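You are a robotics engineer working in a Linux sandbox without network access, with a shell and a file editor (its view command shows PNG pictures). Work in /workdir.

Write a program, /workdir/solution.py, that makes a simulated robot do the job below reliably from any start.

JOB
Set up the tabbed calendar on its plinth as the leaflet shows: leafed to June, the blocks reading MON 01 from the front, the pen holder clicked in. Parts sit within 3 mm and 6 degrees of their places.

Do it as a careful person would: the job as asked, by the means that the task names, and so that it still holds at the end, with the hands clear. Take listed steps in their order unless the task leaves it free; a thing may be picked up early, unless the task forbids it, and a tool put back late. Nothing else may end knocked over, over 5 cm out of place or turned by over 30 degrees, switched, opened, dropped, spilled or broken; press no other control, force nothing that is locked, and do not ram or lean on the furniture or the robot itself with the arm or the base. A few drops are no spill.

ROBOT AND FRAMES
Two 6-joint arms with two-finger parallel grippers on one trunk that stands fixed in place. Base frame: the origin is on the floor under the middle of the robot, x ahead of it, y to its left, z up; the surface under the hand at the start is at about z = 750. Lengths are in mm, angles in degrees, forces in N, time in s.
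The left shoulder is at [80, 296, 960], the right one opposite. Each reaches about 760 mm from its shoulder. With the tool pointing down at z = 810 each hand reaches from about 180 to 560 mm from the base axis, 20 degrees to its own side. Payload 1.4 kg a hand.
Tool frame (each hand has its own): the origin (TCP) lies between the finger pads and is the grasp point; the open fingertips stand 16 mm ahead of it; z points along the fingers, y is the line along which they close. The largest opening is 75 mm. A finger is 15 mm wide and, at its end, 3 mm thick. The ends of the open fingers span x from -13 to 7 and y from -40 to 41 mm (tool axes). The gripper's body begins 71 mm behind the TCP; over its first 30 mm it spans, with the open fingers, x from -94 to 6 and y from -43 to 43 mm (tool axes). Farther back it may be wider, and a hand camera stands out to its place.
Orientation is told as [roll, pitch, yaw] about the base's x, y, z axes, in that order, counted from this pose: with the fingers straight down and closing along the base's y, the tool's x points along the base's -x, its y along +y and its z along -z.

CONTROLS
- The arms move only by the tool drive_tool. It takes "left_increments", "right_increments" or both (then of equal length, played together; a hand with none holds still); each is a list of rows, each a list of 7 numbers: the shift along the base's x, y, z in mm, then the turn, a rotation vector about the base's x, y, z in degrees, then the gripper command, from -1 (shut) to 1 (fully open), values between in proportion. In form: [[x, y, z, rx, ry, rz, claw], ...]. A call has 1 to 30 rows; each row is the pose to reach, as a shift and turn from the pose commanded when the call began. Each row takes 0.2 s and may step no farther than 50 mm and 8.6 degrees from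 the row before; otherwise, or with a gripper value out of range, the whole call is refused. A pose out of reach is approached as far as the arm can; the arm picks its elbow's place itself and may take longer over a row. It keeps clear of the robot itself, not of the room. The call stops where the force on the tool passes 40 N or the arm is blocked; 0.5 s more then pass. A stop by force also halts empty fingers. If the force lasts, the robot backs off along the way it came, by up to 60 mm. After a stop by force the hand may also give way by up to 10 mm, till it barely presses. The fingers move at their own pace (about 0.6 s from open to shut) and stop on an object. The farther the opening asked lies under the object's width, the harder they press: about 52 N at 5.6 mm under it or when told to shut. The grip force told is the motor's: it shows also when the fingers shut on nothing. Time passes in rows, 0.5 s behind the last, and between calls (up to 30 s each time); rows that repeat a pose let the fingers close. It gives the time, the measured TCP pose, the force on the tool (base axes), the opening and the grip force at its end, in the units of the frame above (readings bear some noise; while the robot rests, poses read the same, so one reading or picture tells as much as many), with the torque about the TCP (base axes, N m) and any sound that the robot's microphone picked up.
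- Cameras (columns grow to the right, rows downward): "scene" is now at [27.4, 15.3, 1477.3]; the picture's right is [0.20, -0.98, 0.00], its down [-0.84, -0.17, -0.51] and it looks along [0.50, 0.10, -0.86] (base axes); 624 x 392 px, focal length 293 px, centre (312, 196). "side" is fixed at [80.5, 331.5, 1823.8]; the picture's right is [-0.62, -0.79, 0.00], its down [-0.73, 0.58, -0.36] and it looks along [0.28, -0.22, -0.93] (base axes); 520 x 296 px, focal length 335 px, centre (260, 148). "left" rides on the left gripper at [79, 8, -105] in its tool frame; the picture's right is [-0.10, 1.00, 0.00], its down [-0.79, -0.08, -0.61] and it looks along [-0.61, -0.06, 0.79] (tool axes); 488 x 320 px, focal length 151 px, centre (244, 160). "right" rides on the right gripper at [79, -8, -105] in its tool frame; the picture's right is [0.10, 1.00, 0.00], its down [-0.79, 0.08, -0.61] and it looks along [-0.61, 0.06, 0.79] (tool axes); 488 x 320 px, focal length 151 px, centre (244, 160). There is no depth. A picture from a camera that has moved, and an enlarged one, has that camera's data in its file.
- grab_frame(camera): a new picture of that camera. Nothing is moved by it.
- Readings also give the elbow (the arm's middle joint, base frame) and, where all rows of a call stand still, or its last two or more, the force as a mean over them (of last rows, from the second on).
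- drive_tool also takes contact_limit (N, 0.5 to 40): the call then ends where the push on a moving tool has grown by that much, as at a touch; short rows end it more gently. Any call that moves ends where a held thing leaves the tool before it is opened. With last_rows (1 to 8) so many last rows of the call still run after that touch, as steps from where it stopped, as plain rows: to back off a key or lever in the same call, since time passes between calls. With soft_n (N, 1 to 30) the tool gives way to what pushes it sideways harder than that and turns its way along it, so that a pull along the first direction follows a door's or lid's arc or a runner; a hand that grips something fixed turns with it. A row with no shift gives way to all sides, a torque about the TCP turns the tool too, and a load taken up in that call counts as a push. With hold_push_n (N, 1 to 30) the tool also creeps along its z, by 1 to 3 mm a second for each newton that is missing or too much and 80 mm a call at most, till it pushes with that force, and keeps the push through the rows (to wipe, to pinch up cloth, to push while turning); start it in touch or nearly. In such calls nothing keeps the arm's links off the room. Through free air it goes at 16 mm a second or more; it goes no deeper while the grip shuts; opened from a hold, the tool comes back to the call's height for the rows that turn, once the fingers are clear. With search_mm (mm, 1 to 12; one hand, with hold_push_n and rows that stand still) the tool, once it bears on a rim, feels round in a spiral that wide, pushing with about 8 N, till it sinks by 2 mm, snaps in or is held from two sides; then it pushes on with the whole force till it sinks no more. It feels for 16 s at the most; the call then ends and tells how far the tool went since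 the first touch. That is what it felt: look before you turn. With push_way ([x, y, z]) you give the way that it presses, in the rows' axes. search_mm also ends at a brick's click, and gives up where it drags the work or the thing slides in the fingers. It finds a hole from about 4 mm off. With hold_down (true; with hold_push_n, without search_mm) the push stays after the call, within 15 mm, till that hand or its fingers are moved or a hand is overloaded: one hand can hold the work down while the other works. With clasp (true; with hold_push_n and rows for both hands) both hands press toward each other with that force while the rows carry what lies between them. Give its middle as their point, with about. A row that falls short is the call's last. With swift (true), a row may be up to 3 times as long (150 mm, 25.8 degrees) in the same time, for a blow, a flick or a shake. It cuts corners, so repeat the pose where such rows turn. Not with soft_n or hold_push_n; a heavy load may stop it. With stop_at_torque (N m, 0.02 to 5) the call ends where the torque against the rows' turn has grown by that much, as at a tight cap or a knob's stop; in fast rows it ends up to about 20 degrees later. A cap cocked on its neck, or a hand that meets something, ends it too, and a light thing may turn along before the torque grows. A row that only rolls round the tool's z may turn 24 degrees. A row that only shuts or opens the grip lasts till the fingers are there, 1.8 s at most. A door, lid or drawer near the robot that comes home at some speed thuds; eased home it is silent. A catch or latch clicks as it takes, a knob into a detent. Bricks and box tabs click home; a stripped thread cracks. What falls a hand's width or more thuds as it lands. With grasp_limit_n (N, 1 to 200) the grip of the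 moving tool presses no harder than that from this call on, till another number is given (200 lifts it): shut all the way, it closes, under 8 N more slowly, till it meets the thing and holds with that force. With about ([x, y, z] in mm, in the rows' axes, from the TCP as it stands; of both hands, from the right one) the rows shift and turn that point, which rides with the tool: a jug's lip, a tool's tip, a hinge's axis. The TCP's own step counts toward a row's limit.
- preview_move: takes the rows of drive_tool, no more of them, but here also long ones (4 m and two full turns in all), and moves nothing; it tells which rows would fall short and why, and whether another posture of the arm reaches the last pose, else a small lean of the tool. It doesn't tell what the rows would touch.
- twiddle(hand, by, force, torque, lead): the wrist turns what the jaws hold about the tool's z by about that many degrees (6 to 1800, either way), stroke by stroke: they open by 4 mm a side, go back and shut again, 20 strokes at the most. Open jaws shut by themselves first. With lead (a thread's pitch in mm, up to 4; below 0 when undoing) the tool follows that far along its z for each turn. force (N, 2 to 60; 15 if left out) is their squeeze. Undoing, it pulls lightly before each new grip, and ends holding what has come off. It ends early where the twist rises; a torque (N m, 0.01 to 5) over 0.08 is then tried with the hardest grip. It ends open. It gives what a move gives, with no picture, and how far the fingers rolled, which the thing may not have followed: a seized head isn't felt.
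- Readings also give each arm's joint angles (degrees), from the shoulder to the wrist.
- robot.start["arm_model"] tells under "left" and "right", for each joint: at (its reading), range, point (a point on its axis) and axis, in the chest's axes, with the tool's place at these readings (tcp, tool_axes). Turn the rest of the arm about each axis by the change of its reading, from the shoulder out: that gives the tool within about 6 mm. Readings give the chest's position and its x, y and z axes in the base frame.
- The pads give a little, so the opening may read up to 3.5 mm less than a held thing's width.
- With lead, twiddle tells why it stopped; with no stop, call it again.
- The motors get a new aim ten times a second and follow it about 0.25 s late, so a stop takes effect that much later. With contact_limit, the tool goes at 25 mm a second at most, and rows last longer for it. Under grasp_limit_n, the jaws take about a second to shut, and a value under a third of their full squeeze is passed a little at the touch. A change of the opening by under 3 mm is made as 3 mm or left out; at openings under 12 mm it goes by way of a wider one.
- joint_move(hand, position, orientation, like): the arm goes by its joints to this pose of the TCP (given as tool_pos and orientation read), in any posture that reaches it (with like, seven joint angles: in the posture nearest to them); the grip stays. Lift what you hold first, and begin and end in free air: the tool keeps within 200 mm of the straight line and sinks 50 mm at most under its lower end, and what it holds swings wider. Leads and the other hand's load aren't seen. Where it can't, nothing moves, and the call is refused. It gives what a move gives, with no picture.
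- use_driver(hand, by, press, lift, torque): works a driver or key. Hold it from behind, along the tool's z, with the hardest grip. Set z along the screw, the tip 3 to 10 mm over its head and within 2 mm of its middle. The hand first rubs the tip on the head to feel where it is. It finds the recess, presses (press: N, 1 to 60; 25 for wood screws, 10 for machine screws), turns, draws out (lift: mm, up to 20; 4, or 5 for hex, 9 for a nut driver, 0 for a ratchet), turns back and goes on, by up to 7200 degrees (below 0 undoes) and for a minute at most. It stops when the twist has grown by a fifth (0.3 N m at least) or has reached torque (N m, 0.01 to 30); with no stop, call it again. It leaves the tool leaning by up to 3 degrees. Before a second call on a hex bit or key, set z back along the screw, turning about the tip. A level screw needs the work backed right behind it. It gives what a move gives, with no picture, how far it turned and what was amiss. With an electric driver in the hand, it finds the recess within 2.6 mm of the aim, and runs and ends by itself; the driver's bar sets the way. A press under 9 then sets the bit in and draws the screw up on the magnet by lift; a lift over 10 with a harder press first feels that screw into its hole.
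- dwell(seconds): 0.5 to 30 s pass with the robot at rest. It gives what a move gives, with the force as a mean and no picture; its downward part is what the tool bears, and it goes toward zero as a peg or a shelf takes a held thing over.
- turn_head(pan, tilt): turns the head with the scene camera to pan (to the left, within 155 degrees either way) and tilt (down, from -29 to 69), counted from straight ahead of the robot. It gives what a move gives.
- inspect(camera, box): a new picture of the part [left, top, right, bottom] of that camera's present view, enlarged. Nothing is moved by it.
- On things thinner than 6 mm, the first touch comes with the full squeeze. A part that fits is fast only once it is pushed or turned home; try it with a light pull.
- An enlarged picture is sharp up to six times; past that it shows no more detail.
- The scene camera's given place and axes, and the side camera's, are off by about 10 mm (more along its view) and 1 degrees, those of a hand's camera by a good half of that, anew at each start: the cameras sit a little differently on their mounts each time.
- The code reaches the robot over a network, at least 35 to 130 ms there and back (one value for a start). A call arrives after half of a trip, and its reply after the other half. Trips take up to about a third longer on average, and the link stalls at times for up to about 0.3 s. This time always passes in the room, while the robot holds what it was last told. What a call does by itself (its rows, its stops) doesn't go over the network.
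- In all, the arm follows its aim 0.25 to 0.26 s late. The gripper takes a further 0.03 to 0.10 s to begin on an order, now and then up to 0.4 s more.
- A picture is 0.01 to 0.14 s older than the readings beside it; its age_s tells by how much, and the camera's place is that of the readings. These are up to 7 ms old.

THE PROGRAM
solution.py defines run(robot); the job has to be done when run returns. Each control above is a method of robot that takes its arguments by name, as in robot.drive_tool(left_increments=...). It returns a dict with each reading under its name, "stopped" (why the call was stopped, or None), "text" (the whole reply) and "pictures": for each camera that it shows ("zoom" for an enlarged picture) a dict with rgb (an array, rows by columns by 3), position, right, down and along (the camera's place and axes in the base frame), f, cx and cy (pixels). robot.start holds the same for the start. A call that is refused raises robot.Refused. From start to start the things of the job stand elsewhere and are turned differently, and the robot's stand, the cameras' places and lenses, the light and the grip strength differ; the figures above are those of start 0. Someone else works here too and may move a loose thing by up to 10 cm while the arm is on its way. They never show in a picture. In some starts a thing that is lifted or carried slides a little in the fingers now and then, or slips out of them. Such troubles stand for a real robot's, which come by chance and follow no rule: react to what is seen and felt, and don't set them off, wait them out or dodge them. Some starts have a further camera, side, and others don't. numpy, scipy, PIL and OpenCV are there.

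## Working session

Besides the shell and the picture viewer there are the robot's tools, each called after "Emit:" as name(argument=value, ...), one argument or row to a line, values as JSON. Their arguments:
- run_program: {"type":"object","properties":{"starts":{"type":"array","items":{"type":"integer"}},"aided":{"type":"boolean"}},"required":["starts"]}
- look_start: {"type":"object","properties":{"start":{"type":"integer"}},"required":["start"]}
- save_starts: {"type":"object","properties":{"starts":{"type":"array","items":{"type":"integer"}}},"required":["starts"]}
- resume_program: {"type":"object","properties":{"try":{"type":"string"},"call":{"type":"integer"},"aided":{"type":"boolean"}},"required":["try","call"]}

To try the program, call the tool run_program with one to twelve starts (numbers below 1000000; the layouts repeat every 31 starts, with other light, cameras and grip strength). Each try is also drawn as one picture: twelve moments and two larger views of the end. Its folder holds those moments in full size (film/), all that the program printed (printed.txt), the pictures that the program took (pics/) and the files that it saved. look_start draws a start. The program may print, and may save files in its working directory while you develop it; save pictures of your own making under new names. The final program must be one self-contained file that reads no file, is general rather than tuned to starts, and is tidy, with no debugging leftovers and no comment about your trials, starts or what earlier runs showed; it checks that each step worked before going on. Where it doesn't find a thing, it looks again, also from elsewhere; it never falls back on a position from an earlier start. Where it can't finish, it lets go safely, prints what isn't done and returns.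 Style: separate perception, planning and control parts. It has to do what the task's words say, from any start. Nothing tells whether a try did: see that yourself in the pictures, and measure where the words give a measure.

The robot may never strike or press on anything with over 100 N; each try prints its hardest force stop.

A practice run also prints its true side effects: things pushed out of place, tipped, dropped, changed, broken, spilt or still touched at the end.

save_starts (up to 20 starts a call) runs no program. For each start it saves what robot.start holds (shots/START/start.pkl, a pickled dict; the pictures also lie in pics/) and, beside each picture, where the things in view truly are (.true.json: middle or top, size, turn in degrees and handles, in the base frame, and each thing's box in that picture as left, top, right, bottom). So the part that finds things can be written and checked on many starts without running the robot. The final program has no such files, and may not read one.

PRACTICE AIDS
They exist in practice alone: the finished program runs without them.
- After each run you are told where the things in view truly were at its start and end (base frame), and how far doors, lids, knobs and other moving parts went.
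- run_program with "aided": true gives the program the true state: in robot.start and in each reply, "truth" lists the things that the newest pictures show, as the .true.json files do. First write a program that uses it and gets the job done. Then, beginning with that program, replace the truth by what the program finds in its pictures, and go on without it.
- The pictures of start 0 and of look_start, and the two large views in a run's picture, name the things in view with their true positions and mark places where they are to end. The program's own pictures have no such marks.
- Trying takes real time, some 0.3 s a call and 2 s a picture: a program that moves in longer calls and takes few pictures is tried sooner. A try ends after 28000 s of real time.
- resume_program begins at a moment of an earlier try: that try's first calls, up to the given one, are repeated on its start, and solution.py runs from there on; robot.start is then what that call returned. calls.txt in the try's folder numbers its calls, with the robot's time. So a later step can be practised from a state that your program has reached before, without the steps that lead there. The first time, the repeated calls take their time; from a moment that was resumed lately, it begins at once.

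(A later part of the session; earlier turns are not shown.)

```bash
cd /workdir && for s in 0 15; do grep -v "calibrate\|measure_mount\|aided_surv\|inspect_cal" runs/035_start$s/log.txt | cut -c1-110; echo; done
```

```text
 [23] lift_calendar 0.97 215 [-1.2 -1.7 -2.1  0.4  0.9 -0.4] sp [0.1 0.1 0.2]
 [24] lift_calendar 0.88 177 [-2.9  3.7 -0.  -0.2  0.6  0.5] sp [0.2 0.1 0.1]
 [25] take_by_rings 0.85 198 [-2.5  2.2 -5.7  1.1  1.4 -0.6] sp [0.1 0.2 0.3]
 [26] take_by_rings 0.74 181 [ 1.6 -3.  -1.5  0.4  0.3 -0.2] sp [0.1 0.2 0.1]
 [27] watch_calendar 0.87 188 [-0.8 -2.  -5.2 -0.6 -1.5 -0.2] sp [0.4 0.2 0.2]
 [28] watch_calendar 0.71 114 [-0.6 -1.7 -0.9  0.1 -0.2 -0.3] sp [0.2 0.2 0.2]
 [29] watch_calendar 0.83 184 [-2.4 -0.9 -0.5  0.1 -0.1 -0.1] sp [0.4 0.2 0.2]
 [30] watch_calendar 0.72 79 [-0.5 -1.7 -1.   0.1 -0.1 -0.3] sp [0.2 0.3 0.3]
 [31] watch_calendar 0.82 187 [-1.5 -1.2 -0.7  0.1 -0.2 -0.2] sp [0.3 0.2 0.2]
 [32] watch_calendar 0.76 76 [-0.6 -1.6 -0.9  0.1 -0.2 -0.2] sp [0.2 0.3 0.5]
 [33] watch_calendar 0.85 194 [-0.9 -2.3 -0.5  0.1 -0.2 -0.3] sp [0.3 0.2 0.2]
 [34] watch_calendar 0.75 74 [-0.6 -1.6 -0.8  0.2 -0.2 -0.2] sp [0.2 0.3 0.5]
saved stood clock 128.3 call 88
month 0 waist 1.1 True [-0.5 -0.4  0.8] [-0.9 -0.   0. ]
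   T tabbed calendar [481.0, 134.0, 855.0] -90.0 76 
 [37] turn_leaf 0.68 128 [-0.5 -0.4 -3.   0.1  0.   0.3] sp [0.2 0.2 0.1]
month 1 waist 2.5 True [-2.2 -0.1  0.5] [-1.1  0.  -0.8]
   T tabbed calendar [482.0, 135.0, 855.0] -91.0 76 
 [40] turn_leaf 0.82 159 [-1.6 -0.2 -2.8  0.1 -0.2 -0.2] sp [0.2 0.2 0.1]
month 2 waist 1.9 True [-1.8 -0.4  0. ] [-0.7  0.2 -0. ]
   T tabbed calendar [481.0, 135.0, 855.0] -90.0 76 
 [43] turn_leaf 0.87 111 [ 0.1  0.  -2.1 -0.2  0.5  0. ] sp [0.2 0.2 0.1]
month 3 waist 3.7 True [-3.6  0.   0.1] [-1.1  0.1 -0.6]
   T tabbed calendar [481.0, 137.0, 855.0] -91.0 76 
 [46] turn_leaf 0.86 137 [-0.9 -0.2 -2.   0.2 -0.3 -0.3] sp [0.2 0.2 0.1]
month 4 waist 2.8 True [-2.4 -1.1  0.5] [-0.5  0.   0.2]
   T tabbed calendar [480.0, 136.0, 855.0] -90.0 76 
 [49] turn_leaf 0.86 95 [ 1.1 -0.2 -2.2  0.2  0.6  0.3] sp [0.2 0.2 0.1]
month 5 waist 3.5 True [-3.4 -0.9  0. ] [-0.4  0.1  0.1]
   T tabbed calendar [480.0, 137.0, 855.0] -90.0 76 
 [52] take_by_rings 0.73 117 [-1.1  2.4 -0.8  0.1  0.9  0.2] sp [0.2 0.4 0.2]
 [53] watch_calendar 0.93 146 [-3.4 -0.9 -0.9 -0.2 -5.9 -0.9] sp [0.5 0.3 0.2]
 [54] watch_calendar 0.72 71 [ 0.8 -1.6 -0.8  0.2 -0.2 -0. ] sp [0.2 0.3 0.5]
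 [55] watch_calendar 0.91 139 [ 3.3 -5.  -2.8  0.4 -2.4  0.7] sp [0.6 0.4 0.2]
 [56] watch_calendar 0.8 95 [ 2.5 -2.5 -0.9  0.1 -0.2  0.6] sp [0.2 0.2 0.3]
 [57] watch_calendar 0.83 127 [ 0.9 -2.4 -1.6 -0.  -0.8  0.4] sp [0.5 0.3 0.2]
 [58] watch_calendar 0.81 82 [ 2.4 -2.5 -0.7  0.1 -0.2  0.5] sp [0.2 0.3 0.4]
 [59] watch_calendar 0.93 142 [ 2.2 -1.9  0.7 -0.2 -0.3  0.7] sp [0.5 0.3 0.2]
 [60] watch_calendar 0.75 79 [ 2.5 -2.6 -0.9  0.1 -0.1  0.6] sp [0.2 0.3 0.4]
 [61] watch_calendar 0.91 139 [ 4.  -4.7 -1.9  0.1 -0.   0.2] sp [0.5 0.3 0.2]
 [62] watch_calendar 0.79 80 [ 2.4 -2.3 -0.6  0.2 -0.2  0.6] sp [0.2 0.3 0.5]
 [63] watch_calendar 0.91 138 [-0.2 -0.9  0.2  0.1 -0.2  0.9] sp [0.5 0.3 0.2]
 [64] watch_calendar 0.78 85 [ 2.4 -2.4 -0.8  0.2 -0.1  0.6] sp [0.2 0.3 0.4]
 [65] watch_calendar 0.84 129 [ 2.5 -3.7  0.1 -0.2 -0.8  0.2] sp [0.5 0.4 0.2]
 [66] watch_calendar 0.77 77 [ 2.5 -2.3 -0.6  0.1 -0.2  0.6] sp [0.2 0.3 0.5]
 [67] watch_calendar 0.85 130 [ 1.7 -3.  -1.6  0.  -0.2  0.5] sp [0.5 0.3 0.2]
 [68] watch_calendar 0.8 81 [ 2.5 -2.4 -0.7  0.1 -0.2  0.6] sp [0.2 0.3 0.5]
month 5 waist 8.0 False [-1.7  5.6  5.2] [4.  0.5 0.3]
   T tabbed calendar [488.0, 134.0, 861.0] -89.0 81 
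saved leafed clock 325.9 call 232

 [25] turn_plinth 0.92 159 [ 0.6  0.7 -0.   0.1  0.4  0.3] sp [0.1 0.2 0.1]
 [26] run 0.85 224 [ 1.8 -0.5  0.1 -0.  -0.1 -0. ] sp [0.1 0.1 0.2]
   T calendar plinth [460.0, -36.0, 764.0] -90.0 0 
[459.8 -35.5 773.1] -90.00783385494167
saved turned clock 96.7 call 76
 [27] lift_calendar 0.98 221 [-0.   0.7 -5.   0.3  1.2 -0.2] sp [0.1 0.1 0.2]
 [28] lift_calendar 0.9 194 [-1.7  1.3 -2.8 -0.3  0.4  0.4] sp [0.2 0.2 0.1]
 [29] take_by_rings 0.79 185 [-0.2 -1.1 -2.9  1.3  1.3 -0.4] sp [0.1 0.2 0.3]
 [30] take_by_rings 0.8 177 [ 1.8 -3.1 -1.2  0.3 -0.1 -0.6] sp [0.1 0.2 0.1]
 [31] watch_calendar 0.87 203 [ 0.5 -0.3 -6.4 -2.9 -5.1 -0.6] sp [0.4 0.3 0.2]
 [32] watch_calendar 0.65 108 [-1.1 -0.6 -1.6  0.   0.3 -0.2] sp [0.2 0.3 0.3]
 [33] watch_calendar 0.86 205 [-1.7  1.7 -1.4 -0.   0.2 -0. ] sp [0.4 0.2 0.2]
 [34] watch_calendar 0.63 68 [-0.9 -0.6 -1.6 -0.   0.  -0.2] sp [0.2 0.3 0.5]
 [35] watch_calendar 0.86 205 [-0.9 -0.4 -2.1 -0.   0.1 -0.1] sp [0.4 0.3 0.2]
 [36] watch_calendar 0.66 82 [-1.  -0.7 -1.8 -0.1  0.3 -0.2] sp [0.2 0.3 0.3]
 [37] watch_calendar 0.86 206 [ 2.1 -3.3 -2.  -0.1  0.4 -0.6] sp [0.4 0.2 0.2]
 [38] watch_calendar 0.62 64 [-1.1 -0.2 -1.1  0.1  0.  -0.1] sp [0.2 0.4 0.5]
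 [39] watch_calendar 0.86 206 [-1.8  0.7 -1.3  0.2  0.2  0. ] sp [0.4 0.2 0.2]
 [40] watch_calendar 0.64 66 [-1.2 -0.1 -1.   0.1 -0.  -0.1] sp [0.2 0.4 0.5]
saved stood clock 182.4 call 141
month 0 waist 1.4 True [0.2 0.9 0.9] [-0.7 -0.  -0.1]
   T tabbed calendar [473.0, -18.0, 855.0] -90.0 76 
 [43] turn_leaf 0.7 127 [ 0.4 -1.  -6.6 -0.5  0.2 -0.1] sp [0.2 0.2 0.1]
month 1 waist 1.8 True [-1.1  0.3  0.9] [-0.9 -0.  -0.9]
   T tabbed calendar [472.0, -17.0, 855.0] -91.0 76 
 [46] turn_leaf 0.85 164 [-0.7 -0.8 -5.6 -0.   0.3 -0.1] sp [0.3 0.2 0.1]
month 2 waist 1.4 True [-0.2 -0.7  0.8] [-0.9 -0.2 -0. ]
   T tabbed calendar [471.0, -18.0, 855.0] -90.0 76 
 [49] turn_leaf 0.85 102 [ 0.7 -1.8 -6.  -0.2 -0.1 -0.1] sp [0.2 0.2 0.1]
month 3 waist 2.2 True [-1.7 -0.8  0.8] [-0.9  0.1 -0.3]
   T tabbed calendar [471.0, -17.0, 855.0] -90.0 76 
 [52] turn_leaf 0.84 149 [-0.4 -0.5 -5.4 -0.2  0.3 -0.3] sp [0.3 0.2 0.1]
month 4 waist 1.9 True [-1.1 -1.2  0.7] [-0.5 -0.   0. ]
   T tabbed calendar [470.0, -17.0, 855.0] -90.0 76 
 [55] turn_leaf 0.88 93 [ 1.8 -1.  -6.1 -0.2  0.3 -0. ] sp [0.3 0.2 0.1]
month 5 waist 2.8 True [-2.5 -1.   0.7] [-0.7  0.2 -0.1]
   T tabbed calendar [471.0, -16.0, 855.0] -90.0 76 
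 [58] take_by_rings 0.74 101 [ 0.2  1.1 -3.1 -0.3  0.6 -0. ] sp [0.3 0.4 0.2]
 [59] watch_calendar 0.95 152 [-5.3  2.5 -0.3 -0.7 -5.7  0.4] sp [0.5 0.3 0.2]
 [60] watch_calendar 0.65 72 [-0.9  0.2 -1.7  0.1  0.1 -0.1] sp [0.2 0.4 0.5]
 [61] watch_calendar 0.93 149 [ 1.6 -2.8 -3.5 -0.4 -2.  -0.2] sp [0.5 0.4 0.2]
 [62] watch_calendar 0.71 94 [-0.7 -0.4 -2.5 -0.1  0.3 -0.2] sp [0.2 0.3 0.3]
 [63] watch_calendar 0.85 133 [ 0.4 -0.6 -2.3 -0.2 -0.1 -0.3] sp [0.5 0.4 0.2]
 [64] watch_calendar 0.65 73 [-1.   0.4 -1.4  0.1  0.  -0. ] sp [0.2 0.4 0.5]
 [65] watch_calendar 0.93 145 [-0.8 -0.4 -1.5  0.2  0.1 -0. ] sp [0.5 0.4 0.2]
 [66] watch_calendar 0.63 72 [-1.1  0.3 -1.4  0.1  0.1 -0.1] sp [0.2 0.4 0.5]
 [67] watch_calendar 0.93 150 [-1.4  1.5 -0.7 -0.2 -0.3  0. ] sp [0.5 0.3 0.2]
 [68] watch_calendar 0.64 71 [-1.   0.2 -1.5  0.1  0.  -0.1] sp [0.2 0.4 0.5]
 [69] watch_calendar 0.9 144 [-0.3 -2.3 -2.2  0.  -0.1 -0.3] sp [0.5 0.4 0.2]
 [70] watch_calendar 0.65 73 [-1.1  0.3 -1.5  0.1  0.1 -0.1] sp [0.2 0.4 0.5]
 [71] watch_calendar 0.92 145 [-0.4 -0.3 -1.7  0.1  0.3 -0.1] sp [0.5 0.3 0.2]
 [72] watch_calendar 0.66 78 [-0.9 -0.2 -2.1 -0.   0.3 -0.1] sp [0.2 0.3 0.4]
 [73] watch_calendar 0.92 148 [-0.7  1.9 -2.3 -0.5  0.1  0. ] sp [0.5 0.3 0.2]
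 [74] watch_calendar 0.66 73 [-1.   0.3 -1.6  0.1  0.1 -0. ] sp [0.2 0.4 0.5]
month 5 waist 7.0 False [-2.2  2.3  6.2] [ 1.7 -0.1  0.1]
   T tabbed calendar [474.0, -16.0, 861.0] -90.0 79 
saved leafed clock 370.3 call 277
```

```bash
cd /workdir; ls; ls src dev; wc -l src/*.py dev/*.py; cat src/geometry.py src/vision.py
```

```text
dbg
dev
mont.py
pics
py
runs
shots
show
solution.py
src
start0
dev:
__pycache__
base.py
grips.py
kin.py
lab.py
lab2.py
lab3.py
mdl0.py
mock.py
off.py
offroom.py
util.py

src:
__pycache__
arms.py
cell.py
eyes.py
geometry.py
job.py
parts.py
plans.py
room.py
vision.py
   276 src/arms.py
    76 src/cell.py
    82 src/eyes.py
   115 src/geometry.py
   205 src/job.py
   155 src/parts.py
   145 src/plans.py
   185 src/room.py
   333 src/vision.py
    77 dev/base.py
    27 dev/grips.py
    53 dev/kin.py
    48 dev/lab.py
    56 dev/lab2.py
    93 dev/lab3.py
    21 dev/mdl0.py
    42 dev/mock.py
    15 dev/off.py
    40 dev/offroom.py
    56 dev/util.py
  2100 total
# ======================================================================
# Geometry: poses are 4 x 4 matrices, lengths are mm, angles are degrees
# ======================================================================
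import itertools

import cv2
import numpy as np
from scipy.spatial.distance import cdist
from scipy.spatial.transform import Rotation

X, Y, Z = np.eye(3)
TOOL_DOWN = np.diag([-1.0, 1.0, -1.0])


def unit(v):
    v = np.asarray(v, float)
    return v / np.maximum(np.linalg.norm(v, axis=-1, keepdims=True), 1e-12)


def length(v):
    return float(np.linalg.norm(v))


def wrap(angle, period=360.0):
    return (angle + period / 2) % period - period / 2


def turn(rotvec):
    return Rotation.from_rotvec(np.radians(rotvec)).as_matrix()


def rx(angle):
    return turn(angle * X)


def ry(angle):
    return turn(angle * Y)


def rz(angle):
    return turn(angle * Z)


def rotvec_of(rotation):
    return np.degrees(Rotation.from_matrix(rotation[:3, :3]).as_rotvec())


def angle_between(a, b):
    return float(np.degrees(np.arccos(np.clip(unit(a) @ unit(b), -1, 1))))


def nearest_rotation(matrix):
    u, _, v = np.linalg.svd(matrix)
    return u @ v


def axes_from(z, y):
    """The rotation with this z axis whose y axis lies nearest to y."""
    z = unit(z)
    y = unit(y - z * (z @ y))
    return np.column_stack([np.cross(y, z), y, z])


def pose(rotation=None, position=(0, 0, 0)):
    result = np.eye(4)
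    if rotation is not None:
        result[:3, :3] = rotation[:3, :3]
    result[:3, 3] = position
    return result


def offset(x=0.0, y=0.0, z=0.0):
    return pose(None, (x, y, z))


def inverse(frame):
    return pose(frame[:3, :3].T, -frame[:3, :3].T @ frame[:3, 3])


def place_of(frame):
    return frame[:3, 3].copy()


def yaw_of(frame):
    return float(np.degrees(np.arctan2(frame[1, 0], frame[0, 0])))


def tilt_of(frame):
    return angle_between(frame[:3, 2], Z)


def transform(frame, points):
    return np.asarray(points, float) @ frame[:3, :3].T + frame[:3, 3]


def shifted(frame, shift):
    return pose(frame, frame[:3, 3] + shift)


def turned_about(frame, rotation, centre):
    return pose(rotation @ frame[:3, :3], centre + rotation @ (frame[:3, 3] - centre))


def nudged(frame, step):
    """The frame after a shift and a turn about its own origin, both in the outer axes."""
    return pose(turn(step[3:6]) @ frame[:3, :3], frame[:3, 3] + step[:3])


def difference(goal, start):
    """The step for which nudged(start, step) is goal."""
    return np.r_[goal[:3, 3] - start[:3, 3], rotvec_of(goal[:3, :3] @ start[:3, :3].T)]


def box_corners(low, high):
    return np.array(list(itertools.product(*zip(low, high))), float)
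from geometry import *
# ======================================================================
# Perception, general part: pictures, and fitting models of parts to them
# ======================================================================
PLAIN = np.zeros(3)
LIGHTER = np.ones(3) / np.sqrt(3)
DARKER = -LIGHTER


class View:
    """A picture together with the camera that took it."""

    def __init__(self, picture, camera):
        self.rgb = np.asarray(picture["rgb"], np.float32)[..., :3]
        self.size = np.array(self.rgb.shape[1::-1])
        self.focal = picture["f"]
        self.centre = np.array([picture["cx"], picture["cy"]])
        self.camera = camera
        self.smooth = cv2.GaussianBlur(self.rgb, (0, 0), 0.7)
        self.free = np.ones(self.rgb.shape[:2], np.uint8)

    @property
    def eye(self):
        return self.camera[:3, 3]

    def project(self, points):
        local = (np.asarray(points, float) - self.eye) @ self.camera[:3, :3]
        return local[..., :2] / np.maximum(local[..., 2:], 1.0) * self.focal + self.centre

    def rays(self, pixels):
        flat = (np.asarray(pixels, float) - self.centre) / self.focal
        return np.concatenate([flat, np.ones_like(flat[..., :1])], -1) @ self.camera[:3, :3].T

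    def on_level(self, pixels, height):
        rays = self.rays(pixels)
        return self.eye + rays * (height - self.eye[2]) / np.minimum(rays[..., 2:], -1e-3)

    def scale_at(self, point):
        """Pixels per mm at this point."""
        return self.focal / max((point - self.eye) @ self.camera[:3, 2], 20.0)

    def read(self, image, pixels):
        """The image's values at any array of pixel places."""
        flat = np.clip(pixels, -9, 9999).reshape(-1, 2).astype(np.float32) - 0.5
        padded = np.pad(flat, ((0, 512 - len(flat) % 512), (0, 0))).reshape(-1, 512, 2)
        values = cv2.remap(image, padded, None, cv2.INTER_LINEAR, borderMode=cv2.BORDER_REPLICATE)
        values = values.reshape(-1, *image.shape[2:])[:len(flat)]
        return values.reshape(*pixels.shape[:-1], *image.shape[2:])

    def colours(self, points):
        return self.read(self.smooth, self.project(points))

    def shows(self, pixels, border=2):
        inside = ((pixels > border) & (pixels < self.size - border)).all(-1)
        return inside & (self.read(self.free, pixels) > 0)

    def hide(self, points, margin=3):
        """Marks the outline of a convex body as blocking the view."""
        hull = cv2.convexHull(np.clip(self.project(points), -9999, 9999).astype(np.int32))
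        cv2.fillConvexPoly(self.free, hull, 0)
        cv2.polylines(self.free, [hull], True, 0, 2 * int(margin) + 1)


class Edges:
    """The edges of a part, in its own frame, cut into short straight pieces.

    A piece shows while the camera lies ahead of both of its two facings. It is looked for as
    a rise of its tint (a colour mix) in the direction of its side, or as any change of colour
    if its tint is PLAIN.
    """

    def __init__(self, piece=10.0):
        self.piece = piece
        self.table = np.zeros((0, 6, 3))
        self.prints = None

    @property
    def ends(self):
        return self.table[:, :2]

    def line(self, a, b, facings, side, tint, trim=0.8):
        a, b = np.array(a, float), np.array(b, float)
        along = unit(b - a)
        count = max(1, round(length(b - a) / self.piece + 0.01))
        knots = np.linspace(a + trim * along, b - trim * along, count + 1)
        rest = np.tile(np.array([*unit(facings), side, tint], float), (count, 1, 1))
        self.table = np.r_[self.table, np.concatenate([knots[:-1, None], knots[1:, None], rest], 1)]
        return self

    def rim(self, points, normal, inward, tint, trim=0.8):
        """The border of a flat face with this normal."""
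            self.line(a, b, (normal, normal), inward, tint, trim)
        return self

    def box(self, low, high, tint, crease=PLAIN):
        """A box, whose outline has this tint; crease is that of a side as against the top."""
        bounds = np.array([low, high], float)
        for axis in range(3):
            i, j = sorted({0, 1, 2} - {axis})
            for side_i, side_j in itertools.product((0, 1), repeat=2):
                ends = bounds.copy()
                ends[:, i], ends[:, j] = bounds[side_i, i], bounds[side_j, j]
                first, second = np.eye(3)[[i, j]] * [[2 * side_i - 1], [2 * side_j - 1]]
                self.line(*ends, (first, -second), -second, tint)
                self.line(*ends, (-first, second), -first, tint)
                self.line(*ends, (first, second), -second, crease if j == 2 else PLAIN)
        return self

    def ring(self, centre, radius, tint, count=16):
        angles = np.linspace(0, 2 * np.pi, count + 1)
        spokes = np.c_[np.cos(angles), np.sin(angles), 0 * angles]
        points = centre + spokes * radius * 2 / (1 + np.cos(np.pi / count))
            self.line(a, b, (Z, Z), unit(centre - (a + b) / 2), tint, trim=0)
        return self

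    def add(self, other, frame):
        table = other.table.copy()
        table[:, :5] = table[:, :5] @ frame[:3, :3].T
        table[:, :2] += frame[:3, 3]
        self.table = np.r_[self.table, table]
        return self

    def seen_from(self, eye):
        """The ends, sides and tints of the pieces that show from this place."""
        facing = (self.table[:, 2:4] * unit(eye - self.ends.mean(1))[:, None]).sum(-1)
        shown = self.table[facing.min(1) > 0.02]
        return shown[:, :2], shown[:, 4], shown[:, 5]


def edge_pieces(view, model, frame):
    """Where the model's visible pieces lie: ends in space and in the picture, normals, tints."""
    ends, sides, tints = model.seen_from(transform(inverse(frame), view.eye))
    ends, sides = transform(frame, ends), sides @ frame[:3, :3].T
    pixels = view.project(ends)
    along = pixels[:, 1] - pixels[:, 0]
    normals = unit(along[:, ::-1] * [1, -1])
    toward = view.project(ends.mean(1) + sides) - view.project(ends.mean(1))
    normals *= np.where((normals * toward).sum(-1) < 0, -1, 1)[:, None]
    keep = view.shows(pixels).all(1) & (np.linalg.norm(along, axis=-1) > 1.5)
    return ends[keep], pixels[keep], normals[keep], tints[keep]


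def edge_strength(rise, level, tints):
    """How much like the wanted edge each colour step is, for its brightness."""
    tinted = np.abs(tints).sum(-1) > 0
    strength = np.where(tinted, np.maximum((rise * tints).sum(-1), 0), np.linalg.norm(rise, axis=-1))
    return strength, strength / (level + 25)


def find_edges(view, model, frame, reach):
    """For each visible piece, the edge found within reach (mm) to its sides.

    Gives the pieces' middles, the pixels found, the edges' normals and their clearness (0 to 1).
    """
    ends, pixels, normals, tints = edge_pieces(view, model, frame)
    middles = ends.mean(1)
    if not len(ends):
        return middles, pixels[:, 0], normals, np.zeros(0)
    depth = np.maximum((middles - view.eye) @ view.camera[:3, 2], 20)
    span = np.clip(reach * view.focal / depth, 2.0, 70.0)
    steps = np.arange(-int(span.max()) - 3, int(span.max()) + 3.1, 0.5)
    share = np.linspace(0.08, 0.92, 6)[None, :, None]
    base = pixels[:, :1] * (1 - share) + pixels[:, 1:] * share
    probes = base[:, :, None] + steps[:, None] * normals[:, None, None]
    profile = view.read(view.smooth, probes).mean(1)
    rise = profile[:, 4:] - profile[:, :-4]
    steps = steps[2:-2]
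    strength, contrast = edge_strength(rise, profile[:, 2:-2].mean(-1), tints[:, None])
    peaks = np.zeros_like(strength, bool)
    peaks[:, 1:-1] = (strength[:, 1:-1] >= strength[:, :-2]) & (strength[:, 1:-1] > strength[:, 2:])
    peaks &= (np.abs(steps) <= span[:, None]) & view.shows(probes[:, 2, 2:-2])
    clear = contrast / (contrast + 0.15) * peaks
    best = np.clip((clear * np.exp(-0.7 * (steps / span[:, None]) ** 2)).argmax(1), 1, len(steps) - 2)
    rows = np.arange(len(best))
    before, at, after = (strength[rows, best + k] for k in (-1, 0, 1))
    fraction = np.clip(0.5 * (after - before) / np.maximum(2 * at - before - after, 1e-6), -0.5, 0.5)
    found = view.project(middles) + (steps[best] + 0.5 * fraction)[:, None] * normals
    return middles, found, normals, np.clip((clear[rows, best] - 0.15) / 0.4, 0, 1)


def flat_pictures(view, squares, half):
    """The squares (frames, z outward) as seen from straight above, a pixel to a mm."""
    grid = np.arange(-half - 0.25, half + 0.3, 0.5)
    flat = np.stack(np.meshgrid(grid, grid), -1)
    points = np.einsum("nij,yxj->nyxi", squares[:, :3, :2], flat) + squares[:, None, None, :3, 3]
    fine = view.colours(points)
    return [cv2.GaussianBlur(cv2.resize(each, None, fx=0.5, fy=0.5, interpolation=cv2.INTER_AREA), (0, 0), 0.6)
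            for each in fine]


def peak_of(scores):
    """The place of the highest score, counted from the middle, or None if it lies on the border."""
    row, column = np.unravel_index(scores.argmax(), scores.shape)
    if not (0 < row < len(scores) - 1 and 0 < column < len(scores) - 1):
        return None
    lines = np.array([scores[row, column - 1:column + 2], scores[row - 1:row + 2, column]])
    fraction = 0.5 * (lines @ [-1, 0, 1]) / np.maximum(lines @ [-1, 2, -1], 1e-6)
    return np.array([column, row]) + fraction - (len(scores) - 1) / 2


class Prints:
    """Small pictures of what is printed on a part, each with its square's frame in the part's frame."""

    HALF = 9

    def __init__(self, squares, patterns):
        self.squares, self.patterns = np.array(squares), patterns

    def __getitem__(self, span):
        return Prints(self.squares[span], self.patterns[span])

    def matches(self, view, frame, reach):
        """For each square in plain view: its number, the pixel where it was found, and its likeness."""
        squares = frame @ self.squares
        corners = np.array([transform(square, box_corners([-self.HALF, -self.HALF, 0], [self.HALF, self.HALF, 0]))
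                            for square in squares])
        facing = (unit(view.eye - squares[:, :3, 3]) * squares[:, :3, 2]).sum(-1) > 0.1
        shown = np.flatnonzero(facing & view.shows(view.project(corners)).all(1))
        for k, picture in zip(shown, flat_pictures(view, squares[shown], self.HALF + int(reach) + 2)):
            scores = cv2.matchTemplate(picture, self.patterns[k], cv2.TM_CCOEFF_NORMED)
            peak = peak_of(scores)
            place = transform(squares[k], [0, 0, 0] if peak is None else [*peak, 0])
            yield k, view.project(place), 0.0 if peak is None else float(scores.max())


def find_prints(view, prints, frame, reach):
    """As find_edges, with each square as two edges: one across the picture, one down it."""
    found = list(prints.matches(view, frame, reach)) * 2
    middles = transform(frame, prints.squares[[each[0] for each in found], :3, 3])
    likeness = np.array([each[2] for each in found])
    return (middles, np.array([each[1] for each in found]).reshape(-1, 2),
            np.repeat(np.eye(2), len(found) // 2, 0), np.clip((likeness - 0.45) / 0.3, 0, 1))


class Fit:
    """A fitted pose, the share and the number of pieces that lie on edges, and its spread."""

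    def __init__(self, frame, support, count, spread):
        self.frame, self.support, self.count, self.spread = frame, support, count, spread


def fit_pose(sources, guess, doubt, reaches=(4, 2.5, 1.5, 1), start=None):
    """Moves a part from its guessed pose onto what is found of it. A source is a view and a model.

    doubt tells how far the guess may be off: three shifts and three turns, in the outer axes.
    """
    prior = np.diag(1 / np.square(np.asarray(doubt, float)))
    frame = guess if start is None else start
    normal, support, count = prior, 0.0, 0
    for reach in reaches:
        found = [(find_prints if isinstance(model, Prints) else find_edges)(view, model, frame, reach)
                 for view, model in sources]
        local = [transform(inverse(frame), each[0]) for each in found]
        for _ in range(4):
            normal, pull, near = prior.copy(), prior @ difference(guess, frame), []
            for (view, _), points, (_, pixels, normals, clear) in zip(sources, local, found):
                points = transform(frame, points)
                depth = np.maximum((points - view.eye) @ view.camera[:3, 2], 20)
                at = view.project(points)
                lean = -((at - view.centre) * normals).sum(-1, keepdims=True) / view.focal
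                slope = np.c_[normals, lean] @ view.camera[:3, :3].T * (view.focal / depth)[:, None]
                slope = np.c_[slope, np.radians(np.cross(points - frame[:3, 3], slope))]
                miss = ((pixels - at) * normals).sum(-1)
                noise = np.hypot(0.5, 0.15 * view.focal / depth)
                width = np.maximum(noise, 0.3 * reach * view.focal / depth)
                weight = clear / (1 + (miss / width) ** 2) ** 2 / noise ** 2
                normal += slope.T @ (slope * weight[:, None])
                pull += slope.T @ (miss * weight)
                near.append((np.abs(miss) < 1.6 * noise) * np.minimum(2 * clear, 1))
            frame = nudged(frame, np.linalg.solve(normal, pull))
        near = np.concatenate(near)
        support, count = (float(near.mean()) if len(near) else 0.0), int(near.sum())
    return Fit(frame, support, count, np.sqrt(np.diag(np.linalg.inv(normal))))


def rank_poses(view, model, frames, blur):
    """A score for each of many similar poses: how well the model's edges lie on edges there."""
    frames = np.asarray(frames)
    ends, sides, tints = model.seen_from(transform(inverse(frames[0]), view.eye))
    if not len(ends):
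        return np.zeros(len(frames))
    sigma = float(np.clip(blur * view.scale_at(transform(frames[0], ends.mean((0, 1)))), 0.7, 25))
    image = cv2.GaussianBlur(view.rgb, (0, 0), sigma)
    middles = ends.mean(1)
    points = np.concatenate([middles, middles + unit(ends[:, 1] - ends[:, 0]), middles + sides])
    pixels = view.project(points @ frames[:, :3, :3].transpose(0, 2, 1) + frames[:, None, :3, 3])
    centres, ahead, aside = np.split(pixels, 3, axis=1)
    normals = unit((ahead - centres)[..., ::-1] * [1, -1])
    normals *= np.sign((normals * (aside - centres)).sum(-1, keepdims=True))
    inner, outer = (view.read(image, centres + side * 1.3 * sigma * normals) for side in (1, -1))
    _, contrast = edge_strength(inner - outer, (inner + outer).mean(-1) / 2, tints)
    return np.where(view.shows(centres), contrast / (contrast + 0.2), 0.15).mean(1)


def search_pose(view, model, guess, doubt, size, seed):
    """Narrows a cloud of poses round the guess down on those that suit the picture best."""
    chance = np.random.default_rng(seed)
    doubt = np.asarray(doubt, float)
    mean, spread = np.zeros(6), np.eye(6)
    lever = np.repeat([1.0, np.radians(size)], 3) * doubt
    for _ in range(8):
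        draws = chance.multivariate_normal(mean, spread, 300)
        draws[0] = mean
        frames = np.tile(guess, (len(draws), 1, 1))
        frames[:, :3, :3] = turn(draws[:, 3:] * doubt[3:]) @ guess[:3, :3]
        frames[:, :3, 3] += draws[:, :3] * doubt[:3]
        across = np.linalg.eigvalsh(spread * np.outer(lever, lever))[-2]
        blur = np.clip(0.4 * np.sqrt(across), 0.02 * size, 0.08 * size + 1)
        scores = rank_poses(view, model, frames, blur) - 0.001 * (draws ** 2).sum(1)
        best = draws[np.argsort(-scores)[:20]]
        mean, spread = best[:10].mean(0), 0.85 * np.cov(best.T) + 0.15 * spread
    return nudged(guess, mean * doubt)


def locate(view, model, guess, doubt, enough=0.7):
    """The model's pose in one picture; searches widely if the nearest fit is not good enough."""
    def worth(fit):
        return fit.count * fit.support - 0.5 * np.square(difference(fit.frame, guess) / doubt).sum()

    def refined(start):
        if model.prints is None:
            return fit_pose([(view, model)], guess, doubt, start=start)
        start = fit_pose([(view, model.prints)], guess, doubt, (18, 12, 6, 3), start).frame
        return fit_pose([(view, model), (view, model.prints)], guess, doubt, (2, 1.5, 1), start)

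    best = refined(guess)
    for seed in range(4):
        if best.support >= enough + 0.1 * (seed == 0):
            break
        best = max(best, refined(search_pose(view, model, guess, doubt, length(model.ends.std((0, 1))), seed)), key=worth)
    return best
```

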